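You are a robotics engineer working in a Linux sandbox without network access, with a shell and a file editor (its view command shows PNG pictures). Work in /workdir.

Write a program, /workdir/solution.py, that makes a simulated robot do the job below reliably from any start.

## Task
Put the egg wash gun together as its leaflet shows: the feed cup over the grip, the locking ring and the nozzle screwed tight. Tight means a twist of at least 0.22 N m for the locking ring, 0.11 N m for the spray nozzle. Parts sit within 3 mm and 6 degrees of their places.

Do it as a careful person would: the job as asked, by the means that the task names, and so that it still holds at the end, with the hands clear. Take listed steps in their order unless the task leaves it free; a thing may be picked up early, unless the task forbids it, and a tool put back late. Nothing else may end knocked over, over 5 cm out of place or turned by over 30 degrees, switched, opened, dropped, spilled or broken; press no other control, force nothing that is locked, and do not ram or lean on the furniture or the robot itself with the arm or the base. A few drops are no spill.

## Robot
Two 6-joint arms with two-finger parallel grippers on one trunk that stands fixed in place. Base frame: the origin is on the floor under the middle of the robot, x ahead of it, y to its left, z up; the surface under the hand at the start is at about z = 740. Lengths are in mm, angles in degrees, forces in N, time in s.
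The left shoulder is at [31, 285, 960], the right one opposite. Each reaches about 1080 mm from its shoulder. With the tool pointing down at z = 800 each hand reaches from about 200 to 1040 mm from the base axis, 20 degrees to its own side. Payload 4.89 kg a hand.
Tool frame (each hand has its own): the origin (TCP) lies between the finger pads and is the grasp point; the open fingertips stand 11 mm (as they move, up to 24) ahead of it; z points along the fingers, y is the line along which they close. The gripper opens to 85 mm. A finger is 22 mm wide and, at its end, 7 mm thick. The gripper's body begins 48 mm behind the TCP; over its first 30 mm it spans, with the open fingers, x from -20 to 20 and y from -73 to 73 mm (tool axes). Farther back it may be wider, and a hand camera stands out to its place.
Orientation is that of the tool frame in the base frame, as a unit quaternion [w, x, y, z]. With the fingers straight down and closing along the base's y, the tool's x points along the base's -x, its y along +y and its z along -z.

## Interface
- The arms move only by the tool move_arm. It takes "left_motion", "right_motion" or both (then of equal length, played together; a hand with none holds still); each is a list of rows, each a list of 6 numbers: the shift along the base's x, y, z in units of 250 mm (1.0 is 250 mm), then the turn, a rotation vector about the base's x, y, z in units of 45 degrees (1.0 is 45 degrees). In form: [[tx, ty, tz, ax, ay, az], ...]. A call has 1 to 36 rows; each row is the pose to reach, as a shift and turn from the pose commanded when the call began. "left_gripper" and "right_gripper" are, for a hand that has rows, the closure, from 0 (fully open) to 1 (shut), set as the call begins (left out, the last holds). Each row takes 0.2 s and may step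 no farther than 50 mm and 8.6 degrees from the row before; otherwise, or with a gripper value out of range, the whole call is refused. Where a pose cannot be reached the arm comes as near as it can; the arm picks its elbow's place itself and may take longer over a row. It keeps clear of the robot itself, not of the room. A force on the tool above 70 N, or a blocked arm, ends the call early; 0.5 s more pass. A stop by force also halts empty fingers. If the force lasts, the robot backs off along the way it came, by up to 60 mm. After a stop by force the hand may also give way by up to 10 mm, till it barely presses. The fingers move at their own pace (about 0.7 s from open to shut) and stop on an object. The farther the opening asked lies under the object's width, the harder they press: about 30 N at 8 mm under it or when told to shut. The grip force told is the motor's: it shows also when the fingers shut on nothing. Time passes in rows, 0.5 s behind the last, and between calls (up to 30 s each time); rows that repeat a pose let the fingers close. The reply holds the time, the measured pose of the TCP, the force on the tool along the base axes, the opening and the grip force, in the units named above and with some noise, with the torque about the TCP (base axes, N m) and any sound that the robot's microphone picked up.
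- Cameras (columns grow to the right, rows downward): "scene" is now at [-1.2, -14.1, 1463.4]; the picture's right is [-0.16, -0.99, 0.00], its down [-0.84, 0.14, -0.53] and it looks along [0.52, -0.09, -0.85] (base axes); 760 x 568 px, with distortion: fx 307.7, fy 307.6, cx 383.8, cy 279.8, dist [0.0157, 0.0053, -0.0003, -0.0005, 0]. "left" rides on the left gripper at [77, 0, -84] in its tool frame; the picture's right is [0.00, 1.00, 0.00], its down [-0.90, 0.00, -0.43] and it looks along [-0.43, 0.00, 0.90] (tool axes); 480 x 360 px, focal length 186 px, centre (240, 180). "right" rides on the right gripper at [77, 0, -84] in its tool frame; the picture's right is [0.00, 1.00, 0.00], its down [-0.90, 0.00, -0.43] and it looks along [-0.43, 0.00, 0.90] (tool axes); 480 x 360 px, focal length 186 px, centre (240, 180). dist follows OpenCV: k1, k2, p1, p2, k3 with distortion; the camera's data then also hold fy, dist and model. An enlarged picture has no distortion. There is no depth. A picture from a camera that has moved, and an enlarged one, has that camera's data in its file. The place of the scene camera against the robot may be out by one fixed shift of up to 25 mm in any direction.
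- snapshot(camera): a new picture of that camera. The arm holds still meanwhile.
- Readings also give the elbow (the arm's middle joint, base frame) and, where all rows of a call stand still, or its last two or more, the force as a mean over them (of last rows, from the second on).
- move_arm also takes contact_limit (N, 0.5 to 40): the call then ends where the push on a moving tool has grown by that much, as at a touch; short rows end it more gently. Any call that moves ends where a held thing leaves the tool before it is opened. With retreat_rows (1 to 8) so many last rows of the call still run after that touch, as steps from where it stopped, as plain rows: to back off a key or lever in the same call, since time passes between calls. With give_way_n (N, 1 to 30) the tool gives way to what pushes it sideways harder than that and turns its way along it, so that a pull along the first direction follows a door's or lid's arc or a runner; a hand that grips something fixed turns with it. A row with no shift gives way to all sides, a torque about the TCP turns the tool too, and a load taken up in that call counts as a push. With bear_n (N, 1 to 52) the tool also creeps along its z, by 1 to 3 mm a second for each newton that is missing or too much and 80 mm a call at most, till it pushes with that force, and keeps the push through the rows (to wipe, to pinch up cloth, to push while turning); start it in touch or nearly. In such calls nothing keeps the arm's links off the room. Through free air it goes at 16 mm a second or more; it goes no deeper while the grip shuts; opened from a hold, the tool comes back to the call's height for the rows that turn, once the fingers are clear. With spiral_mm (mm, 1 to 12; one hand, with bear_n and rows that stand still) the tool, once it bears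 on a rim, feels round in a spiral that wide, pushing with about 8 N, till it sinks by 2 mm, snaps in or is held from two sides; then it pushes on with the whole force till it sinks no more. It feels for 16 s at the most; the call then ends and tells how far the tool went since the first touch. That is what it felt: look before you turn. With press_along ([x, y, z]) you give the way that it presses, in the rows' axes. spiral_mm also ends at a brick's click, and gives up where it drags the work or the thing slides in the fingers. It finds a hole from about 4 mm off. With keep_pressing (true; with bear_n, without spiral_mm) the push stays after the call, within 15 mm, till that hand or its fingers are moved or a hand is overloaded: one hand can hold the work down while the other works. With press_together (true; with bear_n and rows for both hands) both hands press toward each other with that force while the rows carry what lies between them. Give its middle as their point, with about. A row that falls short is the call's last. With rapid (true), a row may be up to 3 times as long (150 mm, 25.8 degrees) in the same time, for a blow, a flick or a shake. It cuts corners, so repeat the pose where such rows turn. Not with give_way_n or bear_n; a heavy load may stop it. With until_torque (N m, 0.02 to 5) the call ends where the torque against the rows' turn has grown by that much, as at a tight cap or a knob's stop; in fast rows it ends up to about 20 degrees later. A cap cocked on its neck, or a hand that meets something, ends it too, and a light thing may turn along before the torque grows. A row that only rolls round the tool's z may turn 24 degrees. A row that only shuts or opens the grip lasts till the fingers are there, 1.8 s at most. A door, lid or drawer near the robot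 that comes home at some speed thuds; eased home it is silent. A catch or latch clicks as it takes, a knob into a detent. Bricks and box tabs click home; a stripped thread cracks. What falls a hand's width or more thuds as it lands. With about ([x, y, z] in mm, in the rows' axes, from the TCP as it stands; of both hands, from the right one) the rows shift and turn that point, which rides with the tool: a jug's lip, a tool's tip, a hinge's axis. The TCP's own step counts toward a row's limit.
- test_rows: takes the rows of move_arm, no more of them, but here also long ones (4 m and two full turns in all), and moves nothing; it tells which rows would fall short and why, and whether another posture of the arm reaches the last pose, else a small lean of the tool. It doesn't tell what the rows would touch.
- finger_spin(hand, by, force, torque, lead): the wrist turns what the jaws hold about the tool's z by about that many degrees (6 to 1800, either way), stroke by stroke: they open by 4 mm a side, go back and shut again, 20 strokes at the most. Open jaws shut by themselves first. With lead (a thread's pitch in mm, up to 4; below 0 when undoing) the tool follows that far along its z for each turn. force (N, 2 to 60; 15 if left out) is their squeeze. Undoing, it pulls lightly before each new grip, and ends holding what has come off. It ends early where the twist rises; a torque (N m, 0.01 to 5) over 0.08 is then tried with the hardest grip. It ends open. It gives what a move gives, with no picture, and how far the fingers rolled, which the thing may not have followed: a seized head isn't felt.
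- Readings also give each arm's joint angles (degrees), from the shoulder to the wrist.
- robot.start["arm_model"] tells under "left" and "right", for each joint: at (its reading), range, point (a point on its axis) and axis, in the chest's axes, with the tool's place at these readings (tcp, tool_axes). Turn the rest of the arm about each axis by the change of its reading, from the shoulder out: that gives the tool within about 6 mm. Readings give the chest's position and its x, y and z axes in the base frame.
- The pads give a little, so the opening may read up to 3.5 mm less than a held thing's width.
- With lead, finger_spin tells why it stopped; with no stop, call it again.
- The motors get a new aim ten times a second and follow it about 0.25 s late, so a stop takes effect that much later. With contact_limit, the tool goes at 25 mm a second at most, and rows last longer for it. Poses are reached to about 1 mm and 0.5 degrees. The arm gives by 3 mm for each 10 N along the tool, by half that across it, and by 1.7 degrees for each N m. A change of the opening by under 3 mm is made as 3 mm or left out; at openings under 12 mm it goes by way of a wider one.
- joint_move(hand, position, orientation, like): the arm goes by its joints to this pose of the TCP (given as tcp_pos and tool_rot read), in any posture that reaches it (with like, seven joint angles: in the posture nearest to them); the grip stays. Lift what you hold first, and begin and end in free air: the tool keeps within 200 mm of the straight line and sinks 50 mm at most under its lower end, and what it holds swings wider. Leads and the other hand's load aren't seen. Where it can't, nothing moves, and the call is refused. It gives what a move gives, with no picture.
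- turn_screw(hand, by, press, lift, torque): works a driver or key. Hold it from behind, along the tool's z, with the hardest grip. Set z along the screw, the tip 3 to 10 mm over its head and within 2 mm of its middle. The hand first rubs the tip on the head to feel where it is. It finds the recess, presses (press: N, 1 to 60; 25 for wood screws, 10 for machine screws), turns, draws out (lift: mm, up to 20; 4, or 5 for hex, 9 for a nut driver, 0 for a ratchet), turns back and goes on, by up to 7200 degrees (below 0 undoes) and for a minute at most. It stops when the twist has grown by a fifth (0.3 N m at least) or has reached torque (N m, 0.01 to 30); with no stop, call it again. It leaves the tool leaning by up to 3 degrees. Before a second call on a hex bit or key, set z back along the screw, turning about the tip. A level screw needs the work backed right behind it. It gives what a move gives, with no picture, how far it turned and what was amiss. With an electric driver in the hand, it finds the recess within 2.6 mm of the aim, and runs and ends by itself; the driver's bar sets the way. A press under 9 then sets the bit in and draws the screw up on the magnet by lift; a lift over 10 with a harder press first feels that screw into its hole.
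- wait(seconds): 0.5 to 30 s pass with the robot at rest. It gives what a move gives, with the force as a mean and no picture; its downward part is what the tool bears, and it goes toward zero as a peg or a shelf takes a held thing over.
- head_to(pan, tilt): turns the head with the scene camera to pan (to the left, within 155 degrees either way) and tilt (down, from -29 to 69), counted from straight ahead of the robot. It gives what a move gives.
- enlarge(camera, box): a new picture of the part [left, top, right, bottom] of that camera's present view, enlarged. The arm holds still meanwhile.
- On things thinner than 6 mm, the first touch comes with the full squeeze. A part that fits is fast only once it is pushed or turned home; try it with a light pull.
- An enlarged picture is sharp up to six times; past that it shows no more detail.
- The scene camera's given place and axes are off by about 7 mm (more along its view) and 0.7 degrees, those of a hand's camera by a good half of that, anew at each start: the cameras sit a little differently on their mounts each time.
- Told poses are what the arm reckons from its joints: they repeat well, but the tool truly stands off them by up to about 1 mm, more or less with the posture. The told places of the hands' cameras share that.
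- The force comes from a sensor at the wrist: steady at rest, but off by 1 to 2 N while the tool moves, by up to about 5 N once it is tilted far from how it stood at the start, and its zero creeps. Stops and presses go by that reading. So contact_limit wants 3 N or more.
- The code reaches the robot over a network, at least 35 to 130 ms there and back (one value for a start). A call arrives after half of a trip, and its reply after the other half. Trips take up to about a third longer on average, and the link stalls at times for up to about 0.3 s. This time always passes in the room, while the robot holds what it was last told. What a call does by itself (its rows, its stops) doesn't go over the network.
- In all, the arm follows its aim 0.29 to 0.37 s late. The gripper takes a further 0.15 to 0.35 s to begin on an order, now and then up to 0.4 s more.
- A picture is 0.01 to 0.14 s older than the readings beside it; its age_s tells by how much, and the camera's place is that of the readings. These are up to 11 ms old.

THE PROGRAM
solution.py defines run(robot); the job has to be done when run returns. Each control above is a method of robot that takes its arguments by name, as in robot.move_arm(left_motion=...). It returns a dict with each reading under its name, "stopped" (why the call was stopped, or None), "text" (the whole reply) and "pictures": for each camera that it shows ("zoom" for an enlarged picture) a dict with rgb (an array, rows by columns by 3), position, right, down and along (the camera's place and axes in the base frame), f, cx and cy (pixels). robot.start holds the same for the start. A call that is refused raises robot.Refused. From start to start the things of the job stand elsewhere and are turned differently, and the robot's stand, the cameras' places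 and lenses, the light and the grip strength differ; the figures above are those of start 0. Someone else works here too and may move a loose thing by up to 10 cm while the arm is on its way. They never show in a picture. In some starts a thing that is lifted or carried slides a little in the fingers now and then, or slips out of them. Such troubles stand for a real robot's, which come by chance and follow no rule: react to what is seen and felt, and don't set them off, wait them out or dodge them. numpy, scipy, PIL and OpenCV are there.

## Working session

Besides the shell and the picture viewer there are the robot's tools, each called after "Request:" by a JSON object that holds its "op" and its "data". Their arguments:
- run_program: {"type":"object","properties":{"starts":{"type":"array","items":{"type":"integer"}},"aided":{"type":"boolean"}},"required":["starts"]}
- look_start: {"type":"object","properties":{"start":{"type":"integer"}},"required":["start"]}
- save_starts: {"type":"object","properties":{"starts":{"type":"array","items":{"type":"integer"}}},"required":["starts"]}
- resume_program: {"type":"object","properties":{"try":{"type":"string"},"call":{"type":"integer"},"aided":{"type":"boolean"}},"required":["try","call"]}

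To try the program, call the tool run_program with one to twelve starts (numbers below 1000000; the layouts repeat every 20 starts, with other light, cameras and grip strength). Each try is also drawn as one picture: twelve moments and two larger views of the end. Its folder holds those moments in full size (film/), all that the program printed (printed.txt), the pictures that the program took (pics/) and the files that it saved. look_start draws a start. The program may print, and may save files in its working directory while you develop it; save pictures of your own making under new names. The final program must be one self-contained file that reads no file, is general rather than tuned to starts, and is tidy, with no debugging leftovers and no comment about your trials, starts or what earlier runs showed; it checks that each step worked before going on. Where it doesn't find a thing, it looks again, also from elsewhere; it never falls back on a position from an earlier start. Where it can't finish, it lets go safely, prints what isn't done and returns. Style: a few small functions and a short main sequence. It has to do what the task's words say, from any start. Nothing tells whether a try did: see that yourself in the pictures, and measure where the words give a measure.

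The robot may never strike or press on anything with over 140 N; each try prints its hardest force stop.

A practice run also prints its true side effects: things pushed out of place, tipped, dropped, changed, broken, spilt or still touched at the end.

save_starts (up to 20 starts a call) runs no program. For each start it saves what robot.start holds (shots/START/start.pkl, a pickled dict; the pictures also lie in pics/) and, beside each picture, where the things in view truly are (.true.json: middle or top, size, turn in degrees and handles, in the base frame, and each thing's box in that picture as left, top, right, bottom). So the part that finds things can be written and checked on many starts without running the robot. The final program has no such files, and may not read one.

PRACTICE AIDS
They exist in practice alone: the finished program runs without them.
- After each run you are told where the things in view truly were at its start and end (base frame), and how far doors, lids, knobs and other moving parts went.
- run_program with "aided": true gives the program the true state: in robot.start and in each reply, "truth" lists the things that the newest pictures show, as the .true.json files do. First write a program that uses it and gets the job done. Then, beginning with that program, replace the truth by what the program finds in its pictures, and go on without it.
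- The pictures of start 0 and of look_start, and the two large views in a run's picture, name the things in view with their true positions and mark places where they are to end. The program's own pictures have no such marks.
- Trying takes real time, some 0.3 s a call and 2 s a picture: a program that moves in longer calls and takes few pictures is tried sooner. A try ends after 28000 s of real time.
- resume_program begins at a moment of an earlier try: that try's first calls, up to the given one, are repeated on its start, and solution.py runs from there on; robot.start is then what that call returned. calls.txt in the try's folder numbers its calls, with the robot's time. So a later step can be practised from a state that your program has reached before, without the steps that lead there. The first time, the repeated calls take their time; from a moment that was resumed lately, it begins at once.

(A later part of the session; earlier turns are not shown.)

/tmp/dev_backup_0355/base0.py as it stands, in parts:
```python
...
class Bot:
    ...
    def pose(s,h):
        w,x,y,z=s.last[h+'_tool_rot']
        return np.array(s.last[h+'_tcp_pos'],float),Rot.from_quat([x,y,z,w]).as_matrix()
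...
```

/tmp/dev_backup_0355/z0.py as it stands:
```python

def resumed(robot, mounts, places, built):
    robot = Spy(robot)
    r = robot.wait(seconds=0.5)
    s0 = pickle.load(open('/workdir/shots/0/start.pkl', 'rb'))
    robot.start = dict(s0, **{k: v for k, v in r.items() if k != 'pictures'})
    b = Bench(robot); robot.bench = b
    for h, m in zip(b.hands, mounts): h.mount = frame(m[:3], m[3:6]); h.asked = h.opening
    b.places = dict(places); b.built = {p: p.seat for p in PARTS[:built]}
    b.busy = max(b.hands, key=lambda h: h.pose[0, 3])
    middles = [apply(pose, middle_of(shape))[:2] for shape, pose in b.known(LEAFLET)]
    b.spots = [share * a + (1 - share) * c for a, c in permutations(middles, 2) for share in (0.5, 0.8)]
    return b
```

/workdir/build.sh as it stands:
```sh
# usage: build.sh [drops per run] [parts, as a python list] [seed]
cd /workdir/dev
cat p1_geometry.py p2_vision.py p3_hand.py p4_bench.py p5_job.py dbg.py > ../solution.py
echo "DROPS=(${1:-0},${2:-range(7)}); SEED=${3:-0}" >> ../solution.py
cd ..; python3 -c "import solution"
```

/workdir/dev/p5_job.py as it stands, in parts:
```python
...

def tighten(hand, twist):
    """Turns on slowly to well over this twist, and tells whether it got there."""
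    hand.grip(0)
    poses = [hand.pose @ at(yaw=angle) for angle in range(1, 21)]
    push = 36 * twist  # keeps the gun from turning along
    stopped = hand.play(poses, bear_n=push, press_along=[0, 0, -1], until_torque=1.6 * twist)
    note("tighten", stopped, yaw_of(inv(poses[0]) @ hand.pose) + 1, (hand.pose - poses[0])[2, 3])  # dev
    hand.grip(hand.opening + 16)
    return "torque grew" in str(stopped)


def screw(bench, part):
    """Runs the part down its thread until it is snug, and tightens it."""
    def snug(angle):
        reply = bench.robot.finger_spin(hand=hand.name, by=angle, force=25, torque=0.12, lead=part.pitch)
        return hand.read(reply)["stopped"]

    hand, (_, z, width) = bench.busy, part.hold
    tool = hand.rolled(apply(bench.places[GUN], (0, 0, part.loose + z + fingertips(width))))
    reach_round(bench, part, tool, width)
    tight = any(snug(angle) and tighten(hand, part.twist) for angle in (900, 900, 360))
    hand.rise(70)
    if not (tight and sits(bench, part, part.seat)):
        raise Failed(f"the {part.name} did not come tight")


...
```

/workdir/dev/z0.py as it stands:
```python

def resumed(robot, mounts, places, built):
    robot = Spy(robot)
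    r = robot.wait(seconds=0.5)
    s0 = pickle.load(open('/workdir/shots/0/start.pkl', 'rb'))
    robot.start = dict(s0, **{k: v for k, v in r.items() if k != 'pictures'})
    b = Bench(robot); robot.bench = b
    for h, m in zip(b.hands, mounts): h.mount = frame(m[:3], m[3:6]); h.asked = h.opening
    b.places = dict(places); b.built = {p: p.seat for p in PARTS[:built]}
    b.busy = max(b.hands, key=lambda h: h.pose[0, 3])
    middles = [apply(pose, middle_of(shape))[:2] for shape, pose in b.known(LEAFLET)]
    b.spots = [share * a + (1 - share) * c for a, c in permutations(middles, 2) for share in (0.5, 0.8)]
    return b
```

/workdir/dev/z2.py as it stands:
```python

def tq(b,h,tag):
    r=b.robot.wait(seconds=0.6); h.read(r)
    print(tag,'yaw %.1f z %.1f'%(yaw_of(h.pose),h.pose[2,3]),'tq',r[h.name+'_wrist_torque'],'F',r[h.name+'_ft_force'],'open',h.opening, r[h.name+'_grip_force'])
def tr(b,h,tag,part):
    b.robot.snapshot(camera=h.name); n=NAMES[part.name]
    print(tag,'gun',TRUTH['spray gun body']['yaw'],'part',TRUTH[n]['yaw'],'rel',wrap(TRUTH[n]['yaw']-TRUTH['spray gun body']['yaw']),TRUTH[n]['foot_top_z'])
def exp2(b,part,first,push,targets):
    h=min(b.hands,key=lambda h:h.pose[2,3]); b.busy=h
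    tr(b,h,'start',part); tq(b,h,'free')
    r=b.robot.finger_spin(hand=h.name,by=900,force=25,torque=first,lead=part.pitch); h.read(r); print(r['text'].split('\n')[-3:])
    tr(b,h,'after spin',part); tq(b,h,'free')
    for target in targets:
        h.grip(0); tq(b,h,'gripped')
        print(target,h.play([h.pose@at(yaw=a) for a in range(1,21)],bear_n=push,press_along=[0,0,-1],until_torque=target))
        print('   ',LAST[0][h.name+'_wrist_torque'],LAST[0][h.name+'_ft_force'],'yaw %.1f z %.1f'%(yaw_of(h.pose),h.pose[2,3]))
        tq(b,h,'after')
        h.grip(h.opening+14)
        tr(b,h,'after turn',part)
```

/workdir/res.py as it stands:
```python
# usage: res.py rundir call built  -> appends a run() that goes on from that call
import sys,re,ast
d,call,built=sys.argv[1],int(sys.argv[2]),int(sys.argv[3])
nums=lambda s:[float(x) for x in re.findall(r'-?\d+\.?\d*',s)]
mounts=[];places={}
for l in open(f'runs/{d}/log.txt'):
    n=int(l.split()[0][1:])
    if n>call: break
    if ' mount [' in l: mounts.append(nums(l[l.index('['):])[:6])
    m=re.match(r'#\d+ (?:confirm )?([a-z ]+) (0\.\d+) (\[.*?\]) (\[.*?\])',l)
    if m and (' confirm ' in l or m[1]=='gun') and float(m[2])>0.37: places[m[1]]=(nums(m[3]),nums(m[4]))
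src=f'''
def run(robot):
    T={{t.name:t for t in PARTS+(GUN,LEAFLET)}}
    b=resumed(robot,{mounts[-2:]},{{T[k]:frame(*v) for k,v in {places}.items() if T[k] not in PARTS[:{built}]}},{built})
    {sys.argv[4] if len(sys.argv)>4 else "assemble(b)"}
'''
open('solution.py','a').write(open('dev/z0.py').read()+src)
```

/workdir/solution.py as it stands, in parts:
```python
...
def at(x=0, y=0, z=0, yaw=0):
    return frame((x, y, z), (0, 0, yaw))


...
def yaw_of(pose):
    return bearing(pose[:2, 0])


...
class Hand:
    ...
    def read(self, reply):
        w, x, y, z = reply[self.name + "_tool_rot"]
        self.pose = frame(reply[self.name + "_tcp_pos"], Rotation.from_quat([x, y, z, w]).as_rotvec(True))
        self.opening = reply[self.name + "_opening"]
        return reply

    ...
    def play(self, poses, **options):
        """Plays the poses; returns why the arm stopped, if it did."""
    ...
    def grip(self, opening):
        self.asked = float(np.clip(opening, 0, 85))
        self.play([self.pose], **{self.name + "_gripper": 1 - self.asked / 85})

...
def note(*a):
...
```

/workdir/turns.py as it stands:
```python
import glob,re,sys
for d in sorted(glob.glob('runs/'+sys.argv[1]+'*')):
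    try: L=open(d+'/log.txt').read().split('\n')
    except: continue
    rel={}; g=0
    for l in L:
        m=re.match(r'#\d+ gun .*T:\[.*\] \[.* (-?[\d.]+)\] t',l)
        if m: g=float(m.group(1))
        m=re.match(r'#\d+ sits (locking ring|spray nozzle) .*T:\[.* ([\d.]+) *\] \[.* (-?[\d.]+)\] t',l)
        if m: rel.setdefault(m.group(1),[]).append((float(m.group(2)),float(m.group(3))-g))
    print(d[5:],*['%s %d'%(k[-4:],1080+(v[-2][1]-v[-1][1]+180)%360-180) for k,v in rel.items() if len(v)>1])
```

Request:
{"op": "run_program", "data": {"starts": [177,190,186,189,193,194,195,196,197,198,199,200], "aided": true}}

```text
start 177: the program ran to its end; ended at 1106 s after 346 calls; force stops 0; side effects: none; picture: runs/075_start177/film.png
truly, at the start (base frame, mm): spray gun body middle [629.0, 94.0, 786.0], turned -89.0 degrees; gun piston middle [420.0, 239.0, 766.0], turned 70.0 degrees; piston spring middle [558.0, 81.0, 750.0], turned -164.0 degrees; pump barrel middle [563.0, 333.0, 776.0], turned 40.0 degrees; feed cup middle [594.0, -98.0, 765.0], turned 54.0 degrees; swirl valve middle [433.0, 44.0, 748.0], turned -1.0 degrees; locking ring middle [716.0, 186.0, 751.0], turned 13.0 degrees; spray nozzle middle [781.0, 341.0, 754.0], turned 27.0 degrees; cube tin middle [715.0, -460.0, 767.0], turned -90.0 degrees; leaflet middle [888.0, 27.0, 873.0], turned -97.0 degrees
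truly, at the end (base frame, mm): spray gun body middle [627.0, 95.0, 786.0], turned -91.0 degrees; gun piston middle [627.0, 155.0, 832.0], turned 47.0 degrees; piston spring middle [627.0, 155.0, 821.0], turned -158.0 degrees; pump barrel middle [628.0, 155.0, 853.0], turned 29.0 degrees; feed cup middle [627.0, 110.0, 863.0], turned -91.0 degrees; swirl valve middle [627.0, 155.0, 893.0], turned 12.0 degrees; locking ring middle [628.0, 155.0, 830.0], turned 1.0 degrees; spray nozzle middle [628.0, 155.0, 896.0], turned 151.0 degrees

start 190: the program ran to its end; ended at 1216 s after 375 calls; force stops 0; side effects: none; picture: runs/075_start190/film.png
truly, at the start (base frame, mm): spray gun body middle [485.0, -15.0, 786.0], turned -90.0 degrees; gun piston middle [272.0, 24.0, 766.0], turned -37.0 degrees; piston spring middle [580.0, 25.0, 750.0], turned 35.0 degrees; pump barrel middle [366.0, 208.0, 776.0], turned 119.0 degrees; feed cup middle [502.0, -182.0, 765.0], turned -156.0 degrees; swirl valve middle [612.0, 211.0, 748.0], turned 136.0 degrees; locking ring middle [370.0, 123.0, 751.0], turned 52.0 degrees; spray nozzle middle [392.0, 26.0, 754.0], turned -72.0 degrees; leaflet middle [748.0, 4.0, 873.0], turned -93.0 degrees; cube tin middle [565.0, -560.0, 767.0], turned -90.0 degrees; cube tin middle [665.0, -560.0, 767.0], turned -90.0 degrees
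truly, at the end (base frame, mm): spray gun body middle [484.0, 83.0, 786.0], turned -101.0 degrees; gun piston middle [495.0, 142.0, 832.0], turned -32.0 degrees; piston spring middle [495.0, 142.0, 821.0], turned 20.0 degrees; pump barrel middle [495.0, 142.0, 853.0], turned 79.0 degrees; feed cup middle [487.0, 98.0, 863.0], turned -101.0 degrees; locking ring middle [495.0, 142.0, 830.0], turned 42.0 degrees; spray nozzle middle [495.0, 142.0, 896.0], turned 133.0 degrees; cube tin middle [565.0, -652.0, 767.0], turned -90.0 degrees; cube tin middle [565.0, -560.0, 767.0], turned -90.0 degrees; frozen plain dough roll middle [545.0, -775.0, 764.0], turned -90.0 degrees

start 186: the program ran to its end; ended at 1203 s after 353 calls; force stops 0; side effects: none; picture: runs/075_start186/film.png
truly, at the start (base frame, mm): spray gun body middle [421.0, 9.0, 786.0], turned 121.0 degrees; gun piston middle [269.0, -67.0, 766.0], turned 163.0 degrees; piston spring middle [304.0, 10.0, 750.0], turned -32.0 degrees; pump barrel middle [478.0, 222.0, 776.0], turned -142.0 degrees; feed cup middle [405.0, -314.0, 765.0], turned 82.0 degrees; swirl valve middle [312.0, 158.0, 748.0], turned 94.0 degrees; locking ring middle [549.0, 112.0, 751.0], turned -104.0 degrees; spray nozzle middle [513.0, -222.0, 754.0], turned -123.0 degrees; cube tin middle [565.0, -560.0, 767.0], turned -90.0 degrees; cube tin middle [665.0, -560.0, 767.0], turned -90.0 degrees; leaflet middle [750.0, 9.0, 873.0], turned -103.0 degrees; cube tin middle [565.0, -652.0, 767.0], turned -90.0 degrees
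truly, at the end (base frame, mm): spray gun body middle [405.0, -10.0, 786.0], turned 138.0 degrees; piston spring middle [450.0, -51.0, 821.0], turned -16.0 degrees; pump barrel middle [450.0, -50.0, 853.0], turned -161.0 degrees; feed cup middle [416.0, -21.0, 863.0], turned 139.0 degrees; swirl valve middle [449.0, -51.0, 893.0], turned 46.0 degrees; locking ring middle [449.0, -51.0, 830.0], turned -58.0 degrees; spray nozzle middle [450.0, -50.0, 896.0], turned -46.0 degrees; cube tin middle [565.0, -652.0, 767.0], turned -90.0 degrees; cube tin middle [565.0, -560.0, 767.0], turned -90.0 degrees; frozen plain dough roll middle [545.0, -775.0, 764.0], turned -90.0 degrees

start 189: the program ran to its end; ended at 1278 s after 388 calls; force stops 0; side effects: none; picture: runs/075_start189/film.png
truly, at the start (base frame, mm): spray gun body middle [549.0, 19.0, 786.0], turned -97.0 degrees; gun piston middle [361.0, 158.0, 766.0], turned 119.0 degrees; piston spring middle [461.0, 63.0, 750.0], turned -14.0 degrees; pump barrel middle [369.0, 104.0, 776.0], turned 99.0 degrees; feed cup middle [390.0, -250.0, 765.0], turned 13.0 degrees; swirl valve middle [446.0, 5.0, 748.0], turned 42.0 degrees; locking ring middle [412.0, -115.0, 751.0], turned 75.0 degrees; spray nozzle middle [544.0, 170.0, 754.0], turned -142.0 degrees; leaflet middle [795.0, -49.0, 873.0], turned -103.0 degrees
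truly, at the end (base frame, mm): spray gun body middle [540.0, 21.0, 786.0], turned -107.0 degrees; piston spring middle [558.0, 79.0, 821.0], turned -35.0 degrees; pump barrel middle [558.0, 79.0, 853.0], turned 132.0 degrees; feed cup middle [544.0, 36.0, 863.0], turned -108.0 degrees; swirl valve middle [558.0, 79.0, 893.0], turned 52.0 degrees; locking ring middle [557.0, 79.0, 830.0], turned 64.0 degrees; spray nozzle middle [558.0, 79.0, 896.0], turned 136.0 degrees; cube tin middle [615.0, -610.0, 767.0], turned -90.0 degrees; cube tin middle [615.0, -702.0, 767.0], turned -90.0 degrees

start 193: the program ran to its end; ended at 1108 s after 350 calls; force stops 0; side effects: none; picture: runs/075_start193/film.png
truly, at the start (base frame, mm): spray gun body middle [561.0, 34.0, 786.0], turned 112.0 degrees; gun piston middle [436.0, 43.0, 766.0], turned 47.0 degrees; piston spring middle [553.0, 307.0, 750.0], turned -131.0 degrees; pump barrel middle [371.0, 219.0, 776.0], turned 54.0 degrees; feed cup middle [419.0, -208.0, 765.0], turned 115.0 degrees; swirl valve middle [586.0, 180.0, 748.0], turned 42.0 degrees; locking ring middle [466.0, 232.0, 751.0], turned -39.0 degrees; spray nozzle middle [387.0, -36.0, 754.0], turned 2.0 degrees; leaflet middle [788.0, 103.0, 873.0], turned -93.0 degrees
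truly, at the end (base frame, mm): spray gun body middle [551.0, 24.0, 786.0], turned 120.0 degrees; gun piston middle [581.0, -28.0, 832.0], turned 31.0 degrees; pump barrel middle [581.0, -29.0, 853.0], turned 60.0 degrees; feed cup middle [558.0, 10.0, 863.0], turned 120.0 degrees; swirl valve middle [581.0, -29.0, 893.0], turned 25.0 degrees; locking ring middle [581.0, -29.0, 830.0], turned -65.0 degrees; spray nozzle middle [581.0, -29.0, 896.0], turned -109.0 degrees; cube tin middle [615.0, -602.0, 767.0], turned -90.0 degrees

start 194: the program ran to its end; ended at 1322 s after 407 calls; force stops 0; side effects: none; picture: runs/075_start194/film.png
truly, at the start (base frame, mm): spray gun body middle [396.0, 12.0, 786.0], turned 166.0 degrees; gun piston middle [391.0, 259.0, 766.0], turned -11.0 degrees; piston spring middle [663.0, 219.0, 750.0], turned -139.0 degrees; pump barrel middle [361.0, 165.0, 776.0], turned 123.0 degrees; feed cup middle [460.0, -154.0, 765.0], turned 46.0 degrees; swirl valve middle [339.0, -204.0, 748.0], turned -76.0 degrees; locking ring middle [551.0, 166.0, 751.0], turned -56.0 degrees; spray nozzle middle [547.0, 0.0, 754.0], turned -168.0 degrees; leaflet middle [744.0, -81.0, 873.0], turned -79.0 degrees
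truly, at the end (base frame, mm): spray gun body middle [396.0, 7.0, 786.0], turned 169.0 degrees; gun piston middle [454.0, -5.0, 832.0], turned -52.0 degrees; piston spring middle [454.0, -5.0, 821.0], turned -174.0 degrees; pump barrel middle [454.0, -5.0, 853.0], turned 109.0 degrees; feed cup middle [410.0, 4.0, 863.0], turned 169.0 degrees; swirl valve middle [454.0, -5.0, 893.0], turned -82.0 degrees; locking ring middle [454.0, -5.0, 830.0], turned -83.0 degrees; spray nozzle middle [454.0, -5.0, 896.0], turned 135.0 degrees; cube tin middle [615.0, -652.0, 767.0], turned -90.0 degrees; cube tin middle [615.0, -560.0, 767.0], turned -90.0 degrees

start 195: the program ran to its end; ended at 996 s after 315 calls; force stops 0; side effects: none; picture: runs/075_start195/film.png
truly, at the start (base frame, mm): spray gun body middle [684.0, -6.0, 786.0], turned -82.0 degrees; gun piston middle [434.0, 34.0, 766.0], turned -49.0 degrees; piston spring middle [715.0, 132.0, 750.0], turned -167.0 degrees; pump barrel middle [601.0, 220.0, 776.0], turned 125.0 degrees; feed cup middle [558.0, -258.0, 765.0], turned -166.0 degrees; swirl valve middle [498.0, 12.0, 748.0], turned -28.0 degrees; locking ring middle [436.0, -24.0, 751.0], turned 97.0 degrees; spray nozzle middle [599.0, 70.0, 754.0], turned -161.0 degrees; leaflet middle [865.0, 29.0, 873.0], turned -88.0 degrees
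truly, at the end (base frame, mm): spray gun body middle [693.0, 0.0, 786.0], turned -78.0 degrees; gun piston middle [680.0, 59.0, 832.0], turned 21.0 degrees; piston spring middle [680.0, 59.0, 821.0], turned -87.0 degrees; pump barrel middle [680.0, 59.0, 853.0], turned 162.0 degrees; feed cup middle [689.0, 15.0, 863.0], turned -78.0 degrees; swirl valve middle [680.0, 59.0, 893.0], turned -22.0 degrees; locking ring middle [680.0, 59.0, 830.0], turned 81.0 degrees; spray nozzle middle [680.0, 59.0, 896.0], turned 66.0 degrees

start 196: the program ran to its end; ended at 1158 s after 380 calls; force stops 0; side effects: none; picture: runs/075_start196/film.png
truly, at the start (base frame, mm): spray gun body middle [371.0, 92.0, 786.0], turned -179.0 degrees; gun piston middle [475.0, 3.0, 766.0], turned -98.0 degrees; piston spring middle [380.0, -132.0, 750.0], turned -167.0 degrees; pump barrel middle [561.0, 160.0, 776.0], turned 142.0 degrees; feed cup middle [362.0, -334.0, 765.0], turned 62.0 degrees; swirl valve middle [255.0, -56.0, 748.0], turned 105.0 degrees; locking ring middle [284.0, 193.0, 751.0], turned -136.0 degrees; spray nozzle middle [548.0, 25.0, 754.0], turned -65.0 degrees; leaflet middle [735.0, -31.0, 873.0], turned -82.0 degrees; cube tin middle [565.0, -560.0, 767.0], turned -90.0 degrees; cube tin middle [665.0, -560.0, 767.0], turned -90.0 degrees; cube tin middle [565.0, -652.0, 767.0], turned -90.0 degrees; cube tin middle [665.0, -652.0, 767.0], turned -90.0 degrees
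truly, at the end (base frame, mm): spray gun body middle [373.0, 89.0, 786.0], turned -178.0 degrees; gun piston middle [433.0, 91.0, 832.0], turned -81.0 degrees; pump barrel middle [433.0, 91.0, 853.0], turned 122.0 degrees; feed cup middle [389.0, 90.0, 863.0], turned -178.0 degrees; locking ring middle [433.0, 91.0, 830.0], turned -129.0 degrees; spray nozzle middle [433.0, 91.0, 896.0], turned -5.0 degrees; cube tin middle [565.0, -652.0, 767.0], turned -90.0 degrees; cube tin middle [565.0, -560.0, 767.0], turned -90.0 degrees; frozen plain dough roll middle [545.0, -775.0, 764.0], turned -90.0 degrees

start 197: the program ran to its end; ended at 940 s after 297 calls; force stops 0; side effects: none; picture: runs/075_start197/film.png
truly, at the start (base frame, mm): spray gun body middle [629.0, 94.0, 786.0], turned -89.0 degrees; gun piston middle [420.0, 239.0, 766.0], turned 70.0 degrees; piston spring middle [558.0, 81.0, 750.0], turned -164.0 degrees; pump barrel middle [563.0, 333.0, 776.0], turned 40.0 degrees; feed cup middle [594.0, -98.0, 765.0], turned 54.0 degrees; swirl valve middle [433.0, 44.0, 748.0], turned -1.0 degrees; locking ring middle [716.0, 186.0, 751.0], turned 13.0 degrees; spray nozzle middle [781.0, 341.0, 754.0], turned 27.0 degrees; cube tin middle [715.0, -460.0, 767.0], turned -90.0 degrees
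truly, at the end (base frame, mm): spray gun body middle [627.0, 94.0, 786.0], turned -91.0 degrees; gun piston middle [627.0, 153.0, 832.0], turned 54.0 degrees; piston spring middle [628.0, 154.0, 821.0], turned 178.0 degrees; pump barrel middle [628.0, 154.0, 853.0], turned 29.0 degrees; feed cup middle [627.0, 109.0, 863.0], turned -91.0 degrees; swirl valve middle [628.0, 154.0, 893.0], turned 12.0 degrees; locking ring middle [628.0, 154.0, 830.0], turned -1.0 degrees; spray nozzle middle [628.0, 154.0, 896.0], turned 141.0 degrees

start 198: the program ran to its end; ended at 1144 s after 351 calls; force stops 0; side effects: none; picture: runs/075_start198/film.png
truly, at the start (base frame, mm): spray gun body middle [702.0, -62.0, 786.0], turned -54.0 degrees; gun piston middle [556.0, 241.0, 766.0], turned -46.0 degrees; piston spring middle [573.0, 115.0, 750.0], turned 149.0 degrees; pump barrel middle [425.0, 9.0, 776.0], turned -74.0 degrees; feed cup middle [527.0, -85.0, 765.0], turned -73.0 degrees; swirl valve middle [586.0, 203.0, 748.0], turned -44.0 degrees; locking ring middle [648.0, 128.0, 751.0], turned 89.0 degrees; spray nozzle middle [404.0, 151.0, 754.0], turned 9.0 degrees; leaflet middle [913.0, 122.0, 873.0], turned -38.0 degrees
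truly, at the end (base frame, mm): spray gun body middle [704.0, -58.0, 786.0], turned -56.0 degrees; gun piston middle [670.0, -8.0, 832.0], turned -41.0 degrees; piston spring middle [671.0, -8.0, 821.0], turned 133.0 degrees; pump barrel middle [670.0, -8.0, 853.0], turned -56.0 degrees; feed cup middle [695.0, -45.0, 863.0], turned -56.0 degrees; swirl valve middle [670.0, -8.0, 893.0], turned -57.0 degrees; locking ring middle [670.0, -8.0, 830.0], turned 58.0 degrees; spray nozzle middle [670.0, -8.0, 896.0], turned 175.0 degrees

start 199: the program ran to its end; ended at 1088 s after 368 calls; force stops 0; side effects: none; picture: runs/075_start199/film.png
truly, at the start (base frame, mm): spray gun body middle [591.0, 99.0, 786.0], turned -100.0 degrees; gun piston middle [458.0, 128.0, 766.0], turned -11.0 degrees; piston spring middle [630.0, 260.0, 750.0], turned 80.0 degrees; pump barrel middle [480.0, -46.0, 776.0], turned -147.0 degrees; feed cup middle [489.0, -139.0, 765.0], turned -160.0 degrees; swirl valve middle [676.0, 256.0, 748.0], turned 13.0 degrees; locking ring middle [454.0, 71.0, 751.0], turned -81.0 degrees; spray nozzle middle [542.0, 349.0, 754.0], turned -145.0 degrees; leaflet middle [843.0, 148.0, 873.0], turned -103.0 degrees; cube tin middle [665.0, -460.0, 767.0], turned -90.0 degrees
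truly, at the end (base frame, mm): spray gun body middle [586.0, 98.0, 786.0], turned -103.0 degrees; gun piston middle [600.0, 157.0, 832.0], turned 68.0 degrees; piston spring middle [600.0, 157.0, 821.0], turned 132.0 degrees; pump barrel middle [600.0, 157.0, 853.0], turned -103.0 degrees; feed cup middle [590.0, 113.0, 863.0], turned -103.0 degrees; swirl valve middle [600.0, 157.0, 893.0], turned -16.0 degrees; locking ring middle [600.0, 157.0, 830.0], turned -74.0 degrees; spray nozzle middle [600.0, 157.0, 896.0], turned 69.0 degrees

start 200: the program ran to its end; ended at 1174 s after 342 calls; force stops 0; side effects: none; picture: runs/075_start200/film.png
truly, at the start (base frame, mm): spray gun body middle [525.0, -2.0, 786.0], turned -35.0 degrees; gun piston middle [365.0, 196.0, 766.0], turned -56.0 degrees; piston spring middle [545.0, -281.0, 750.0], turned -166.0 degrees; pump barrel middle [380.0, -41.0, 776.0], turned -70.0 degrees; feed cup middle [302.0, -53.0, 765.0], turned 84.0 degrees; swirl valve middle [409.0, 223.0, 748.0], turned 9.0 degrees; locking ring middle [484.0, -166.0, 751.0], turned -179.0 degrees; spray nozzle middle [392.0, 114.0, 754.0], turned -101.0 degrees; cube tin middle [715.0, -610.0, 767.0], turned -90.0 degrees; leaflet middle [801.0, -113.0, 873.0], turned -82.0 degrees; cube tin middle [615.0, -610.0, 767.0], turned -90.0 degrees; cube tin middle [715.0, -702.0, 767.0], turned -90.0 degrees; cube tin middle [615.0, -702.0, 767.0], turned -90.0 degrees
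truly, at the end (base frame, mm): spray gun body middle [521.0, -3.0, 786.0], turned -37.0 degrees; gun piston middle [473.0, 33.0, 832.0], turned -81.0 degrees; piston spring middle [473.0, 33.0, 821.0], turned -138.0 degrees; pump barrel middle [473.0, 33.0, 853.0], turned -37.0 degrees; feed cup middle [509.0, 6.0, 863.0], turned -37.0 degrees; swirl valve middle [473.0, 33.0, 893.0], turned 2.0 degrees; locking ring middle [473.0, 33.0, 830.0], turned -165.0 degrees; spray nozzle middle [473.0, 33.0, 896.0], turned 138.0 degrees; cube tin middle [615.0, -610.0, 767.0], turned -90.0 degrees; cube tin middle [615.0, -702.0, 767.0], turned -90.0 degrees
```

```bash
cd /workdir; python3 turns.py 075; for d in runs/075*; do echo "== $d $(cat $d/printed.txt | head -3)"; grep "FAILED\|tighten\|fingers rolled" $d/log.txt | sed -E 's/ +/ /g; s/stopped in row ([0-9]+) \([a-z ]+\): the torque grew.*measured one/tq\1/; s/finger_spin.*fingers rolled: ([0-9.]+).*strokes: ([0-9]+).*/spin \1\/\2/' | cut -c1-90 | tr '\n' ';'; echo; done
```

```text
075_start177 ring 1091 zzle 1072
075_start186 ring 1097 zzle 1075
075_start189 ring 1090 zzle 1072
075_start190 ring 1094 zzle 1073
075_start193 ring 1090 zzle 1072
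075_start194 ring 1093 zzle 1072
075_start195 ring 1095 zzle 1076
075_start196 ring 1089 zzle 1129
075_start197 ring 1091 zzle 1072
075_start198 ring 1091 zzle 1074
075_start199 ring 1090 zzle 1073
075_start200 ring 1089 zzle 1072
== runs/075_start177 
#141 FAILED the fingers did not close on the spring;#243 spin 900.0/7;#244 spin 174.0/4;#246 tighten tq5 2.92 -0.20;#338 spin 900.0/7;#339 spin 174.0/4;#341 tighten tq3 1.49 -0.10;
== runs/075_start186 
#189 FAILED the fingers did not close on the locking ring;#246 spin 870.0/6;#247 spin 203.0/4;#249 tighten tq3 0.45 -0.10;#345 spin 900.0/7;#346 spin 172.0/4;#348 tighten tq7 5.70 -0.10;
== runs/075_start189 
#205 spin 900.0/7;#206 spin 172.0/4;#208 tighten tq9 7.42 -0.10;#266 FAILED the fingers did not close on the swirl valve;#379 spin 900.0/7;#380 spin 172.0/4;#382 tighten tq9 6.59 0.00;
== runs/075_start190 
#122 FAILED the gun was not seen where it had been;#241 spin 900.0/7;#242 spin 171.0/4;#244 tighten tq9 6.75 0.00;#367 spin 900.0/7;#368 spin 170.0/4;#370 tighten tq9 7.18 0.00;
== runs/075_start193 
#203 spin 900.0/7;#204 spin 173.0/4;#206 tighten tq9 7.39 0.00;#260 FAILED the fingers did not close on the swirl valve;#341 spin 900.0/7;#342 spin 173.0/4;#344 tighten tq4 2.59 -0.10;
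== runs/075_start194 
#166 FAILED stopped in row 6 (left hand): the held thing left the tool; the commanded pose;#268 spin 900.0/7;#269 spin 174.0/4;#271 tighten tq3 0.81 -0.10;#398 spin 900.0/7;#399 spin 152.0/4;#401 tighten tq5 3.64 0.00;
== runs/075_start195 
#208 spin 900.0/7;#209 spin 174.0/4;#211 tighten tq4 1.06 0.00;#306 spin 900.0/7;#307 spin 152.0/4;#309 tighten tq3 1.04 0.00;
== runs/075_start196 
#151 FAILED stopped in row 9 (right hand): the held thing left the tool; the commanded pos;#272 spin 900.0/7;#273 spin 173.0/4;#275 tighten tq18 16.87 -1.80;#372 spin 900.0/7;#373 spin 224.0/4;#375 tighten tq3 1.62 0.00;
== runs/075_start197 
#200 spin 900.0/7;#201 spin 174.0/4;#203 tighten tq5 3.50 -0.10;#289 spin 900.0/7;#290 spin 152.0/4;#292 tighten tq7 5.53 -0.10;
== runs/075_start198 
#146 FAILED the fingers did not close on the spring;#252 spin 900.0/7;#253 spin 170.0/4;#255 tighten tq7 5.17 0.00;#342 spin 900.0/7;#343 spin 151.0/4;#345 tighten tq6 4.64 0.00;
== runs/075_start199 
#141 FAILED stopped in row 13 (left hand): the held thing left the tool; the commanded pos;#269 spin 900.0/7;#270 spin 174.0/4;#272 tighten tq4 2.58 0.00;#360 spin 900.0/7;#361 spin 152.0/4;#363 tighten tq3 1.84 0.00;
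== runs/075_start200 
#215 spin 900.0/7;#216 spin 172.0/4;#218 tighten tq4 2.56 0.00;#237 FAILED the feed cup did not come up with the fingers;#333 spin 900.0/7;#334 spin 172.0/4;#336 tighten tq5 4.34 0.00;
```

```bash
cd /workdir; grep " gripped 4[89]" runs/075_start196/log.txt | head -1; cat >> dev/z2.py <<'EOF'
def exp3(b,part,push,n,opening):
    h=min(b.hands,key=lambda h:h.pose[2,3]); b.busy=h
    r=b.robot.finger_spin(hand=h.name,by=900,force=25,torque=0.09,lead=part.pitch); h.read(r); print(r['text'].split('\n')[-3:])
    tr(b,h,'after spin',part)
    def mean():
        v=[b.robot.wait(seconds=0.5)[h.name+'_wrist_torque'][2] for _ in range(8)]
        return '%.3f +- %.3f'%(np.mean(v),np.std(v))
    print('free',mean())
    h.grip(opening); print('gripped',mean(),LAST[0][h.name+'_grip_force'])
    for i in range(n):
        h.play([h.pose@at(yaw=2)],bear_n=push,press_along=[0,0,-1],keep_pressing=True)
        tr(b,h,'yaw %.1f tq %s'%(yaw_of(h.pose),mean()),part)
EOF
sh build.sh; cat dev/z2.py >> solution.py; python3 res.py 070_start190 203 3 "exp3(b,RING,12,10,0)"
```

```text
#290 gripped 48.90 18.80 [-0.07 -0.56  0.87]
```

Request:
{"op": "resume_program", "data": {"try": "070_start190", "call": 203, "aided": true}}

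```text
start 190: the program ran to its end; ended at 719 s after 120 calls; force stops 0; side effects: gun barrel is still touched; gun nut is still touched; picture: runs/076_start190/film.png
truly, at the start (base frame, mm): spray gun body middle [485.0, -15.0, 786.0], turned -90.0 degrees; gun piston middle [272.0, 24.0, 766.0], turned -37.0 degrees; piston spring middle [580.0, 25.0, 750.0], turned 35.0 degrees; pump barrel middle [366.0, 208.0, 776.0], turned 119.0 degrees; feed cup middle [502.0, -182.0, 765.0], turned -156.0 degrees; swirl valve middle [612.0, 211.0, 748.0], turned 136.0 degrees; locking ring middle [370.0, 123.0, 751.0], turned 52.0 degrees; spray nozzle middle [392.0, 26.0, 754.0], turned -72.0 degrees; leaflet middle [748.0, 4.0, 873.0], turned -93.0 degrees; cube tin middle [565.0, -560.0, 767.0], turned -90.0 degrees; cube tin middle [665.0, -560.0, 767.0], turned -90.0 degrees
truly, at the end (base frame, mm): spray gun body middle [486.0, -16.0, 786.0], turned -92.0 degrees; pump barrel middle [488.0, 44.0, 853.0], turned 149.0 degrees; feed cup middle [502.0, -182.0, 765.0], turned -156.0 degrees; swirl valve middle [612.0, 211.0, 748.0], turned 136.0 degrees; locking ring middle [488.0, 44.0, 830.0], turned 24.0 degrees; spray nozzle middle [392.0, 26.0, 754.0], turned -72.0 degrees; leaflet middle [748.0, 4.0, 873.0], turned -93.0 degrees; cube tin middle [565.0, -652.0, 767.0], turned -90.0 degrees; cube tin middle [565.0, -560.0, 767.0], turned -90.0 degrees; frozen plain dough roll middle [545.0, -775.0, 764.0], turned -90.0 degrees
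['fingers rolled: 171.0', 'strokes: 4', 'stopped: the twist at the wrist rose to the torque asked for']
after spin gun -88.0 part 36.0 rel 124.0 [820.0, 841.0]
free 0.013 +- 0.004
gripped 0.019 +- 0.157 42.9
yaw 138.3 tq 0.279 +- 0.222 gun -88.0 part 35.0 rel 123.0 [820.0, 841.0]
yaw 136.3 tq 0.407 +- 0.220 gun -88.0 part 33.0 rel 121.0 [820.0, 841.0]
yaw 134.6 tq 0.420 +- 0.269 gun -89.0 part 32.0 rel 121.0 [820.0, 841.0]
yaw 132.7 tq 0.475 +- 0.218 gun -89.0 part 31.0 rel 120.0 [820.0, 841.0]
yaw 130.5 tq 0.422 +- 0.267 gun -90.0 part 29.0 rel 119.0 [820.0, 841.0]
yaw 128.7 tq 0.436 +- 0.154 gun -90.0 part 28.0 rel 118.0 [820.0, 841.0]
yaw 126.6 tq 0.478 +- 0.135 gun -91.0 part 26.0 rel 117.0 [820.0, 841.0]
yaw 125.1 tq 0.579 +- 0.226 gun -91.0 part 25.0 rel 116.0 [820.0, 841.0]
yaw 122.6 tq 0.486 +- 0.192 gun -92.0 part 24.0 rel 116.0 [820.0, 841.0]
yaw 120.5 tq 0.451 +- 0.189 gun -92.0 part 24.0 rel 116.0 [820.0, 841.0]
```

```bash
cd /workdir; sh build.sh; cat dev/z2.py >> solution.py; python3 res.py 070_start183 204 3 "exp3(b,RING,8,12,0)"
```

```text
(no output)
```

Request:
{"op": "resume_program", "data": {"try": "070_start183", "call": 204, "aided": true}}

```text
start 183: the program ran to its end; ended at 777 s after 140 calls; force stops 0; side effects: gun nut is still touched; picture: runs/077_start183/film.png
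truly, at the start (base frame, mm): spray gun body middle [577.0, -196.0, 786.0], turned 152.0 degrees; gun piston middle [606.0, 102.0, 766.0], turned 6.0 degrees; piston spring middle [625.0, 167.0, 750.0], turned -180.0 degrees; pump barrel middle [640.0, -19.0, 776.0], turned -37.0 degrees; feed cup middle [398.0, -183.0, 765.0], turned -63.0 degrees; swirl valve middle [571.0, 133.0, 748.0], turned -91.0 degrees; locking ring middle [501.0, 24.0, 751.0], turned -29.0 degrees; spray nozzle middle [381.0, -334.0, 754.0], turned 85.0 degrees; cube tin middle [665.0, -610.0, 767.0], turned -90.0 degrees; leaflet middle [823.0, -156.0, 873.0], turned -84.0 degrees; cube tin middle [765.0, -610.0, 767.0], turned -90.0 degrees; cube tin middle [665.0, -702.0, 767.0], turned -90.0 degrees; cube tin middle [765.0, -702.0, 767.0], turned -90.0 degrees
truly, at the end (base frame, mm): spray gun body middle [577.0, -196.0, 786.0], turned 151.0 degrees; pump barrel middle [630.0, -224.0, 853.0], turned -89.0 degrees; feed cup middle [398.0, -183.0, 765.0], turned -63.0 degrees; swirl valve middle [571.0, 133.0, 748.0], turned -91.0 degrees; locking ring middle [630.0, -225.0, 830.0], turned -72.0 degrees; spray nozzle middle [381.0, -334.0, 754.0], turned 85.0 degrees; leaflet middle [823.0, -156.0, 873.0], turned -84.0 degrees; cube tin middle [665.0, -610.0, 767.0], turned -90.0 degrees; cube tin middle [765.0, -610.0, 767.0], turned -90.0 degrees
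['fingers rolled: 170.0', 'strokes: 4', 'stopped: the twist at the wrist rose to the torque asked for']
after spin gun 151.0 part -58.0 rel 151.0 [820.0, 841.0]
free 0.010 +- 0.005
gripped 0.010 +- 0.005 20.9
yaw 170.2 tq 0.094 +- 0.022 gun 151.0 part -60.0 rel 149.0 [820.0, 841.0]
yaw 168.3 tq 0.105 +- 0.033 gun 151.0 part -62.0 rel 147.0 [820.0, 841.0]
yaw 166.6 tq 0.129 +- 0.031 gun 151.0 part -64.0 rel 145.0 [820.0, 841.0]
yaw 164.4 tq 0.144 +- 0.055 gun 151.0 part -66.0 rel 143.0 [820.0, 841.0]
yaw 162.8 tq 0.193 +- 0.063 gun 151.0 part -68.0 rel 141.0 [820.0, 841.0]
yaw 160.8 tq 0.249 +- 0.079 gun 151.0 part -69.0 rel 140.0 [820.0, 841.0]
yaw 158.9 tq 0.247 +- 0.073 gun 151.0 part -70.0 rel 139.0 [820.0, 841.0]
yaw 156.9 tq 0.240 +- 0.066 gun 151.0 part -71.0 rel 138.0 [820.0, 841.0]
yaw 154.3 tq 0.171 +- 0.036 gun 151.0 part -71.0 rel 138.0 [820.0, 841.0]
yaw 152.6 tq 0.179 +- 0.036 gun 151.0 part -72.0 rel 137.0 [820.0, 841.0]
yaw 150.3 tq 0.165 +- 0.037 gun 151.0 part -72.0 rel 137.0 [820.0, 841.0]
yaw 148.6 tq 0.147 +- 0.037 gun 151.0 part -72.0 rel 137.0 [820.0, 841.0]
```

```bash
cd /workdir; python3 - <<'EOF'
s=open('dev/p5_job.py').read()
a=s.index('def tighten(hand, twist):'); b=s.index('def screw(bench, part):')
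new='''def tighten(hand, twist):
    """Turns on slowly until it feels more than this twist, and then a little further; tells whether it did."""
    def turn(angle, torque):
        poses = [hand.pose @ at(yaw=step + 1) for step in range(angle)]
        stopped = hand.play(poses, bear_n=5, press_along=[0, 0, -1], until_torque=torque)  # the push holds the gun
        note("tighten", stopped, yaw_of(inv(poses[0]) @ hand.pose) + 1, (hand.pose - poses[0])[2, 3])  # dev
        return "torque grew" in str(stopped)

    hand.grip(0)
    tight = turn(20, 1.35 * twist)
    turn(14, 4 * twist)
    hand.grip(hand.opening + 16)
    return tight


'''
open('dev/p5_job.py','w').write(s[:a]+new+s[b:])
EOF
cat >> dev/z2.py <<'EOF'
def exp4(b,part):
    h=min(b.hands,key=lambda h:h.pose[2,3]); b.busy=h; LOG[0]=None
    r=b.robot.finger_spin(hand=h.name,by=900,force=25,torque=0.12,lead=part.pitch); h.read(r)
    tr(b,h,'after spin',part)
    for i in range(2):
        print(tighten(h,part.twist)); tr(b,h,'after tighten',part)
EOF
sh build.sh; cat dev/z2.py >> solution.py; python3 res.py 070_start183 204 3 "exp4(b,RING)"
```

```text
(no output)
```

Request:
{"op": "resume_program", "data": {"try": "070_start183", "call": 204, "aided": true}}

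```text
start 183: the program ran to its end; ended at 654 s after 13 calls; force stops 0; side effects: none; picture: runs/078_start183/film.png
truly, at the start (base frame, mm): spray gun body middle [577.0, -196.0, 786.0], turned 152.0 degrees; gun piston middle [606.0, 102.0, 766.0], turned 6.0 degrees; piston spring middle [625.0, 167.0, 750.0], turned -180.0 degrees; pump barrel middle [640.0, -19.0, 776.0], turned -37.0 degrees; feed cup middle [398.0, -183.0, 765.0], turned -63.0 degrees; swirl valve middle [571.0, 133.0, 748.0], turned -91.0 degrees; locking ring middle [501.0, 24.0, 751.0], turned -29.0 degrees; spray nozzle middle [381.0, -334.0, 754.0], turned 85.0 degrees; cube tin middle [665.0, -610.0, 767.0], turned -90.0 degrees; leaflet middle [823.0, -156.0, 873.0], turned -84.0 degrees; cube tin middle [765.0, -610.0, 767.0], turned -90.0 degrees; cube tin middle [665.0, -702.0, 767.0], turned -90.0 degrees; cube tin middle [765.0, -702.0, 767.0], turned -90.0 degrees
truly, at the end (base frame, mm): spray gun body middle [577.0, -196.0, 786.0], turned 151.0 degrees; pump barrel middle [630.0, -224.0, 853.0], turned -89.0 degrees; feed cup middle [398.0, -183.0, 765.0], turned -63.0 degrees; swirl valve middle [571.0, 133.0, 748.0], turned -91.0 degrees; locking ring middle [629.0, -225.0, 830.0], turned -72.0 degrees; spray nozzle middle [381.0, -334.0, 754.0], turned 85.0 degrees; leaflet middle [823.0, -156.0, 873.0], turned -84.0 degrees; cube tin middle [665.0, -610.0, 767.0], turned -90.0 degrees; cube tin middle [765.0, -610.0, 767.0], turned -90.0 degrees
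#2     finger_spin the twist at the wrist rose to the torque asked for ['fingers rolled: 170.0', 'strokes: 4', 'stopped: the twist at the wrist rose to the torque asked for']
after spin gun 151.0 part -59.0 rel 150.0 [820.0, 841.0]
#5     move_arm stopped in row 8 (right hand): the torque grew by the amount asked; the commanded pose is now the measured one ['stopped in row 8 (right hand): the torque grew by the amount asked; the commanded pose is now the measured one']
#5 tighten stopped in row 8 (right hand): the torque grew by the amount asked; the commanded pose is now the measured one 6.91 0.00
#6 tighten None 12.81 -1.00
True
after tighten gun 151.0 part -72.0 rel 137.0 [820.0, 841.0]
#10     move_arm stopped in row 3 (right hand): the torque grew by the amount asked; the commanded pose is now the measured one ['stopped in row 3 (right hand): the torque grew by the amount asked; the commanded pose is now the measured one']
#10 tighten stopped in row 3 (right hand): the torque grew by the amount asked; the commanded pose is now the measured one 0.61 -0.10
#11 tighten None 13.09 -2.00
True
after tighten gun 151.0 part -72.0 rel 137.0 [820.0, 841.0]
```

Request:
{"op": "resume_program", "data": {"try": "070_start190", "call": 203, "aided": true}}

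```text
start 190: the program ran to its end; ended at 627 s after 13 calls; force stops 0; side effects: none; picture: runs/079_start190/film.png
truly, at the start (base frame, mm): spray gun body middle [485.0, -15.0, 786.0], turned -90.0 degrees; gun piston middle [272.0, 24.0, 766.0], turned -37.0 degrees; piston spring middle [580.0, 25.0, 750.0], turned 35.0 degrees; pump barrel middle [366.0, 208.0, 776.0], turned 119.0 degrees; feed cup middle [502.0, -182.0, 765.0], turned -156.0 degrees; swirl valve middle [612.0, 211.0, 748.0], turned 136.0 degrees; locking ring middle [370.0, 123.0, 751.0], turned 52.0 degrees; spray nozzle middle [392.0, 26.0, 754.0], turned -72.0 degrees; leaflet middle [748.0, 4.0, 873.0], turned -93.0 degrees; cube tin middle [565.0, -560.0, 767.0], turned -90.0 degrees; cube tin middle [665.0, -560.0, 767.0], turned -90.0 degrees
truly, at the end (base frame, mm): spray gun body middle [471.0, -13.0, 786.0], turned -106.0 degrees; pump barrel middle [488.0, 44.0, 853.0], turned 135.0 degrees; feed cup middle [502.0, -182.0, 765.0], turned -156.0 degrees; swirl valve middle [612.0, 211.0, 748.0], turned 136.0 degrees; locking ring middle [488.0, 44.0, 830.0], turned 14.0 degrees; spray nozzle middle [392.0, 26.0, 754.0], turned -72.0 degrees; leaflet middle [748.0, 4.0, 873.0], turned -93.0 degrees; cube tin middle [565.0, -652.0, 767.0], turned -90.0 degrees; cube tin middle [565.0, -560.0, 767.0], turned -90.0 degrees; frozen plain dough roll middle [545.0, -775.0, 764.0], turned -90.0 degrees
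#2     finger_spin the twist at the wrist rose to the torque asked for ['fingers rolled: 171.0', 'strokes: 4', 'stopped: the twist at the wrist rose to the torque asked for']
after spin gun -86.0 part 38.0 rel 124.0 [820.0, 841.0]
#5     move_arm stopped in row 4 (left hand): the torque grew by the amount asked; the commanded pose is now the measured one ['stopped in row 4 (left hand): the torque grew by the amount asked; the commanded pose is now the measured one']
#5 tighten stopped in row 4 (left hand): the torque grew by the amount asked; the commanded pose is now the measured one 1.09 -0.10
#6 tighten None 12.58 -0.30
True
after tighten gun -95.0 part 26.0 rel 121.0 [820.0, 841.0]
#10     move_arm stopped in row 3 (left hand): the torque grew by the amount asked; the commanded pose is now the measured one ['stopped in row 3 (left hand): the torque grew by the amount asked; the commanded pose is now the measured one']
#10 tighten stopped in row 3 (left hand): the torque grew by the amount asked; the commanded pose is now the measured one 0.77 0.00
#11 tighten None 12.37 -0.20
True
after tighten gun -106.0 part 14.0 rel 120.0 [820.0, 841.0]
```

Request:
{"op": "resume_program", "data": {"try": "075_start196", "call": 272, "aided": true}}

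```text
start 196: the program ran to its end; ended at 769 s after 13 calls; force stops 0; side effects: none; picture: runs/080_start196/film.png
truly, at the start (base frame, mm): spray gun body middle [371.0, 92.0, 786.0], turned -179.0 degrees; gun piston middle [475.0, 3.0, 766.0], turned -98.0 degrees; piston spring middle [380.0, -132.0, 750.0], turned -167.0 degrees; pump barrel middle [561.0, 160.0, 776.0], turned 142.0 degrees; feed cup middle [362.0, -334.0, 765.0], turned 62.0 degrees; swirl valve middle [255.0, -56.0, 748.0], turned 105.0 degrees; locking ring middle [284.0, 193.0, 751.0], turned -136.0 degrees; spray nozzle middle [548.0, 25.0, 754.0], turned -65.0 degrees; leaflet middle [735.0, -31.0, 873.0], turned -82.0 degrees; cube tin middle [565.0, -560.0, 767.0], turned -90.0 degrees; cube tin middle [665.0, -560.0, 767.0], turned -90.0 degrees; cube tin middle [565.0, -652.0, 767.0], turned -90.0 degrees; cube tin middle [665.0, -652.0, 767.0], turned -90.0 degrees
truly, at the end (base frame, mm): spray gun body middle [371.0, 93.0, 786.0], turned 180.0 degrees; pump barrel middle [432.0, 93.0, 853.0], turned 120.0 degrees; feed cup middle [362.0, -334.0, 765.0], turned 62.0 degrees; swirl valve middle [255.0, -56.0, 748.0], turned 105.0 degrees; locking ring middle [431.0, 93.0, 830.0], turned -139.0 degrees; spray nozzle middle [548.0, 25.0, 754.0], turned -65.0 degrees; leaflet middle [735.0, -31.0, 873.0], turned -82.0 degrees; cube tin middle [565.0, -652.0, 767.0], turned -90.0 degrees; cube tin middle [565.0, -560.0, 767.0], turned -90.0 degrees; frozen plain dough roll middle [545.0, -775.0, 764.0], turned -90.0 degrees
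#2     finger_spin the twist at the wrist rose to the torque asked for ['fingers rolled: 173.0', 'strokes: 4', 'stopped: the twist at the wrist rose to the torque asked for']
after spin gun -180.0 part -123.0 rel 57.0 [820.0, 841.0]
#5     move_arm stopped in row 9 (left hand): the torque grew by the amount asked; the commanded pose is now the measured one ['stopped in row 9 (left hand): the torque grew by the amount asked; the commanded pose is now the measured one']
#5 tighten stopped in row 9 (left hand): the torque grew by the amount asked; the commanded pose is now the measured one 6.71 -0.30
#6 tighten None 12.82 -0.60
True
after tighten gun -180.0 part -134.0 rel 46.0 [820.0, 841.0]
#10     move_arm stopped in row 3 (left hand): the torque grew by the amount asked; the commanded pose is now the measured one ['stopped in row 3 (left hand): the torque grew by the amount asked; the commanded pose is now the measured one']
#10 tighten stopped in row 3 (left hand): the torque grew by the amount asked; the commanded pose is now the measured one 0.67 0.00
#11 tighten None 12.41 -1.10
True
after tighten gun 180.0 part -139.0 rel 41.0 [820.0, 841.0]
```

Request:
{"op": "resume_program", "data": {"try": "075_start177", "call": 243, "aided": true}}

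```text
start 177: the program ran to its end; ended at 734 s after 13 calls; force stops 0; side effects: none; picture: runs/081_start177/film.png
truly, at the start (base frame, mm): spray gun body middle [629.0, 94.0, 786.0], turned -89.0 degrees; gun piston middle [420.0, 239.0, 766.0], turned 70.0 degrees; piston spring middle [558.0, 81.0, 750.0], turned -164.0 degrees; pump barrel middle [563.0, 333.0, 776.0], turned 40.0 degrees; feed cup middle [594.0, -98.0, 765.0], turned 54.0 degrees; swirl valve middle [433.0, 44.0, 748.0], turned -1.0 degrees; locking ring middle [716.0, 186.0, 751.0], turned 13.0 degrees; spray nozzle middle [781.0, 341.0, 754.0], turned 27.0 degrees; cube tin middle [715.0, -460.0, 767.0], turned -90.0 degrees; leaflet middle [888.0, 27.0, 873.0], turned -97.0 degrees
truly, at the end (base frame, mm): spray gun body middle [628.0, 94.0, 786.0], turned -91.0 degrees; pump barrel middle [629.0, 154.0, 853.0], turned 29.0 degrees; feed cup middle [594.0, -98.0, 765.0], turned 54.0 degrees; swirl valve middle [433.0, 44.0, 748.0], turned -1.0 degrees; locking ring middle [629.0, 154.0, 830.0], turned -5.0 degrees; spray nozzle middle [781.0, 341.0, 754.0], turned 27.0 degrees; leaflet middle [888.0, 27.0, 873.0], turned -97.0 degrees
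#2     finger_spin the twist at the wrist rose to the torque asked for ['fingers rolled: 174.0', 'strokes: 4', 'stopped: the twist at the wrist rose to the torque asked for']
after spin gun -91.0 part -4.0 rel 87.0 [820.0, 841.0]
#5     move_arm stopped in row 3 (left hand): the torque grew by the amount asked; the commanded pose is now the measured one ['stopped in row 3 (left hand): the torque grew by the amount asked; the commanded pose is now the measured one']
#5 tighten stopped in row 3 (left hand): the torque grew by the amount asked; the commanded pose is now the measured one 0.69 -0.10
#6 tighten None 12.95 -1.70
True
after tighten gun -91.0 part -5.0 rel 86.0 [820.0, 841.0]
#10     move_arm stopped in row 2 (left hand): the torque grew by the amount asked; the commanded pose is now the measured one ['stopped in row 2 (left hand): the torque grew by the amount asked; the commanded pose is now the measured one']
#10 tighten stopped in row 2 (left hand): the torque grew by the amount asked; the commanded pose is now the measured one 0.62 -0.10
#11 tighten None 13.15 -1.60
True
after tighten gun -91.0 part -5.0 rel 86.0 [820.0, 841.0]
```

```bash
cd /workdir; sed -i 's/    turn(14, 4 \* twist)/    turn(18, 3.2 * twist)/' dev/p5_job.py; cat >> dev/z2.py <<'EOF'
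def exp5(b,part):
    exp4(b,part); h=b.busy
    h.grip(0)
    for i in range(5):
        print(h.play([h.pose@at(yaw=a) for a in range(1,9)],bear_n=14,press_along=[0,0,-1]), LAST[0][h.name+'_wrist_torque']); tr(b,h,'hard',part)
EOF
grep "sits spray\|#35. gun\|#36. gun" runs/075_start190/log.txt | cut -c1-200;  sh build.sh; cat dev/z2.py >> solution.py; python3 res.py 075_start190 367 6 "exp5(b,NOZZLE)"
```

```text
#354 gun 0.60 [495.24 142.11 740.  ] [  -0.     -0.   -101.48] T:[495.45 141.9  740.  ] [  -0.   -0. -101.] t0
#363 gun 0.53 [495.06 142.52 740.  ] [  -0.     -0.   -101.14] T:[495.45 141.9  740.  ] [  -0.   -0. -101.] t0
#363 sits spray nozzle 0.62 -1.06 [494.97 142.5  881.94] [  -0.     -0.   -101.14] T:[495. 142. 883.] [  0.   0. 126.] t0
#374 sits spray nozzle 0.63 -0.39 [495.19 142.57 878.11] [  -0.     -0.   -101.02] T:[495. 142. 878.] [  0.   0. 133.] t0
```

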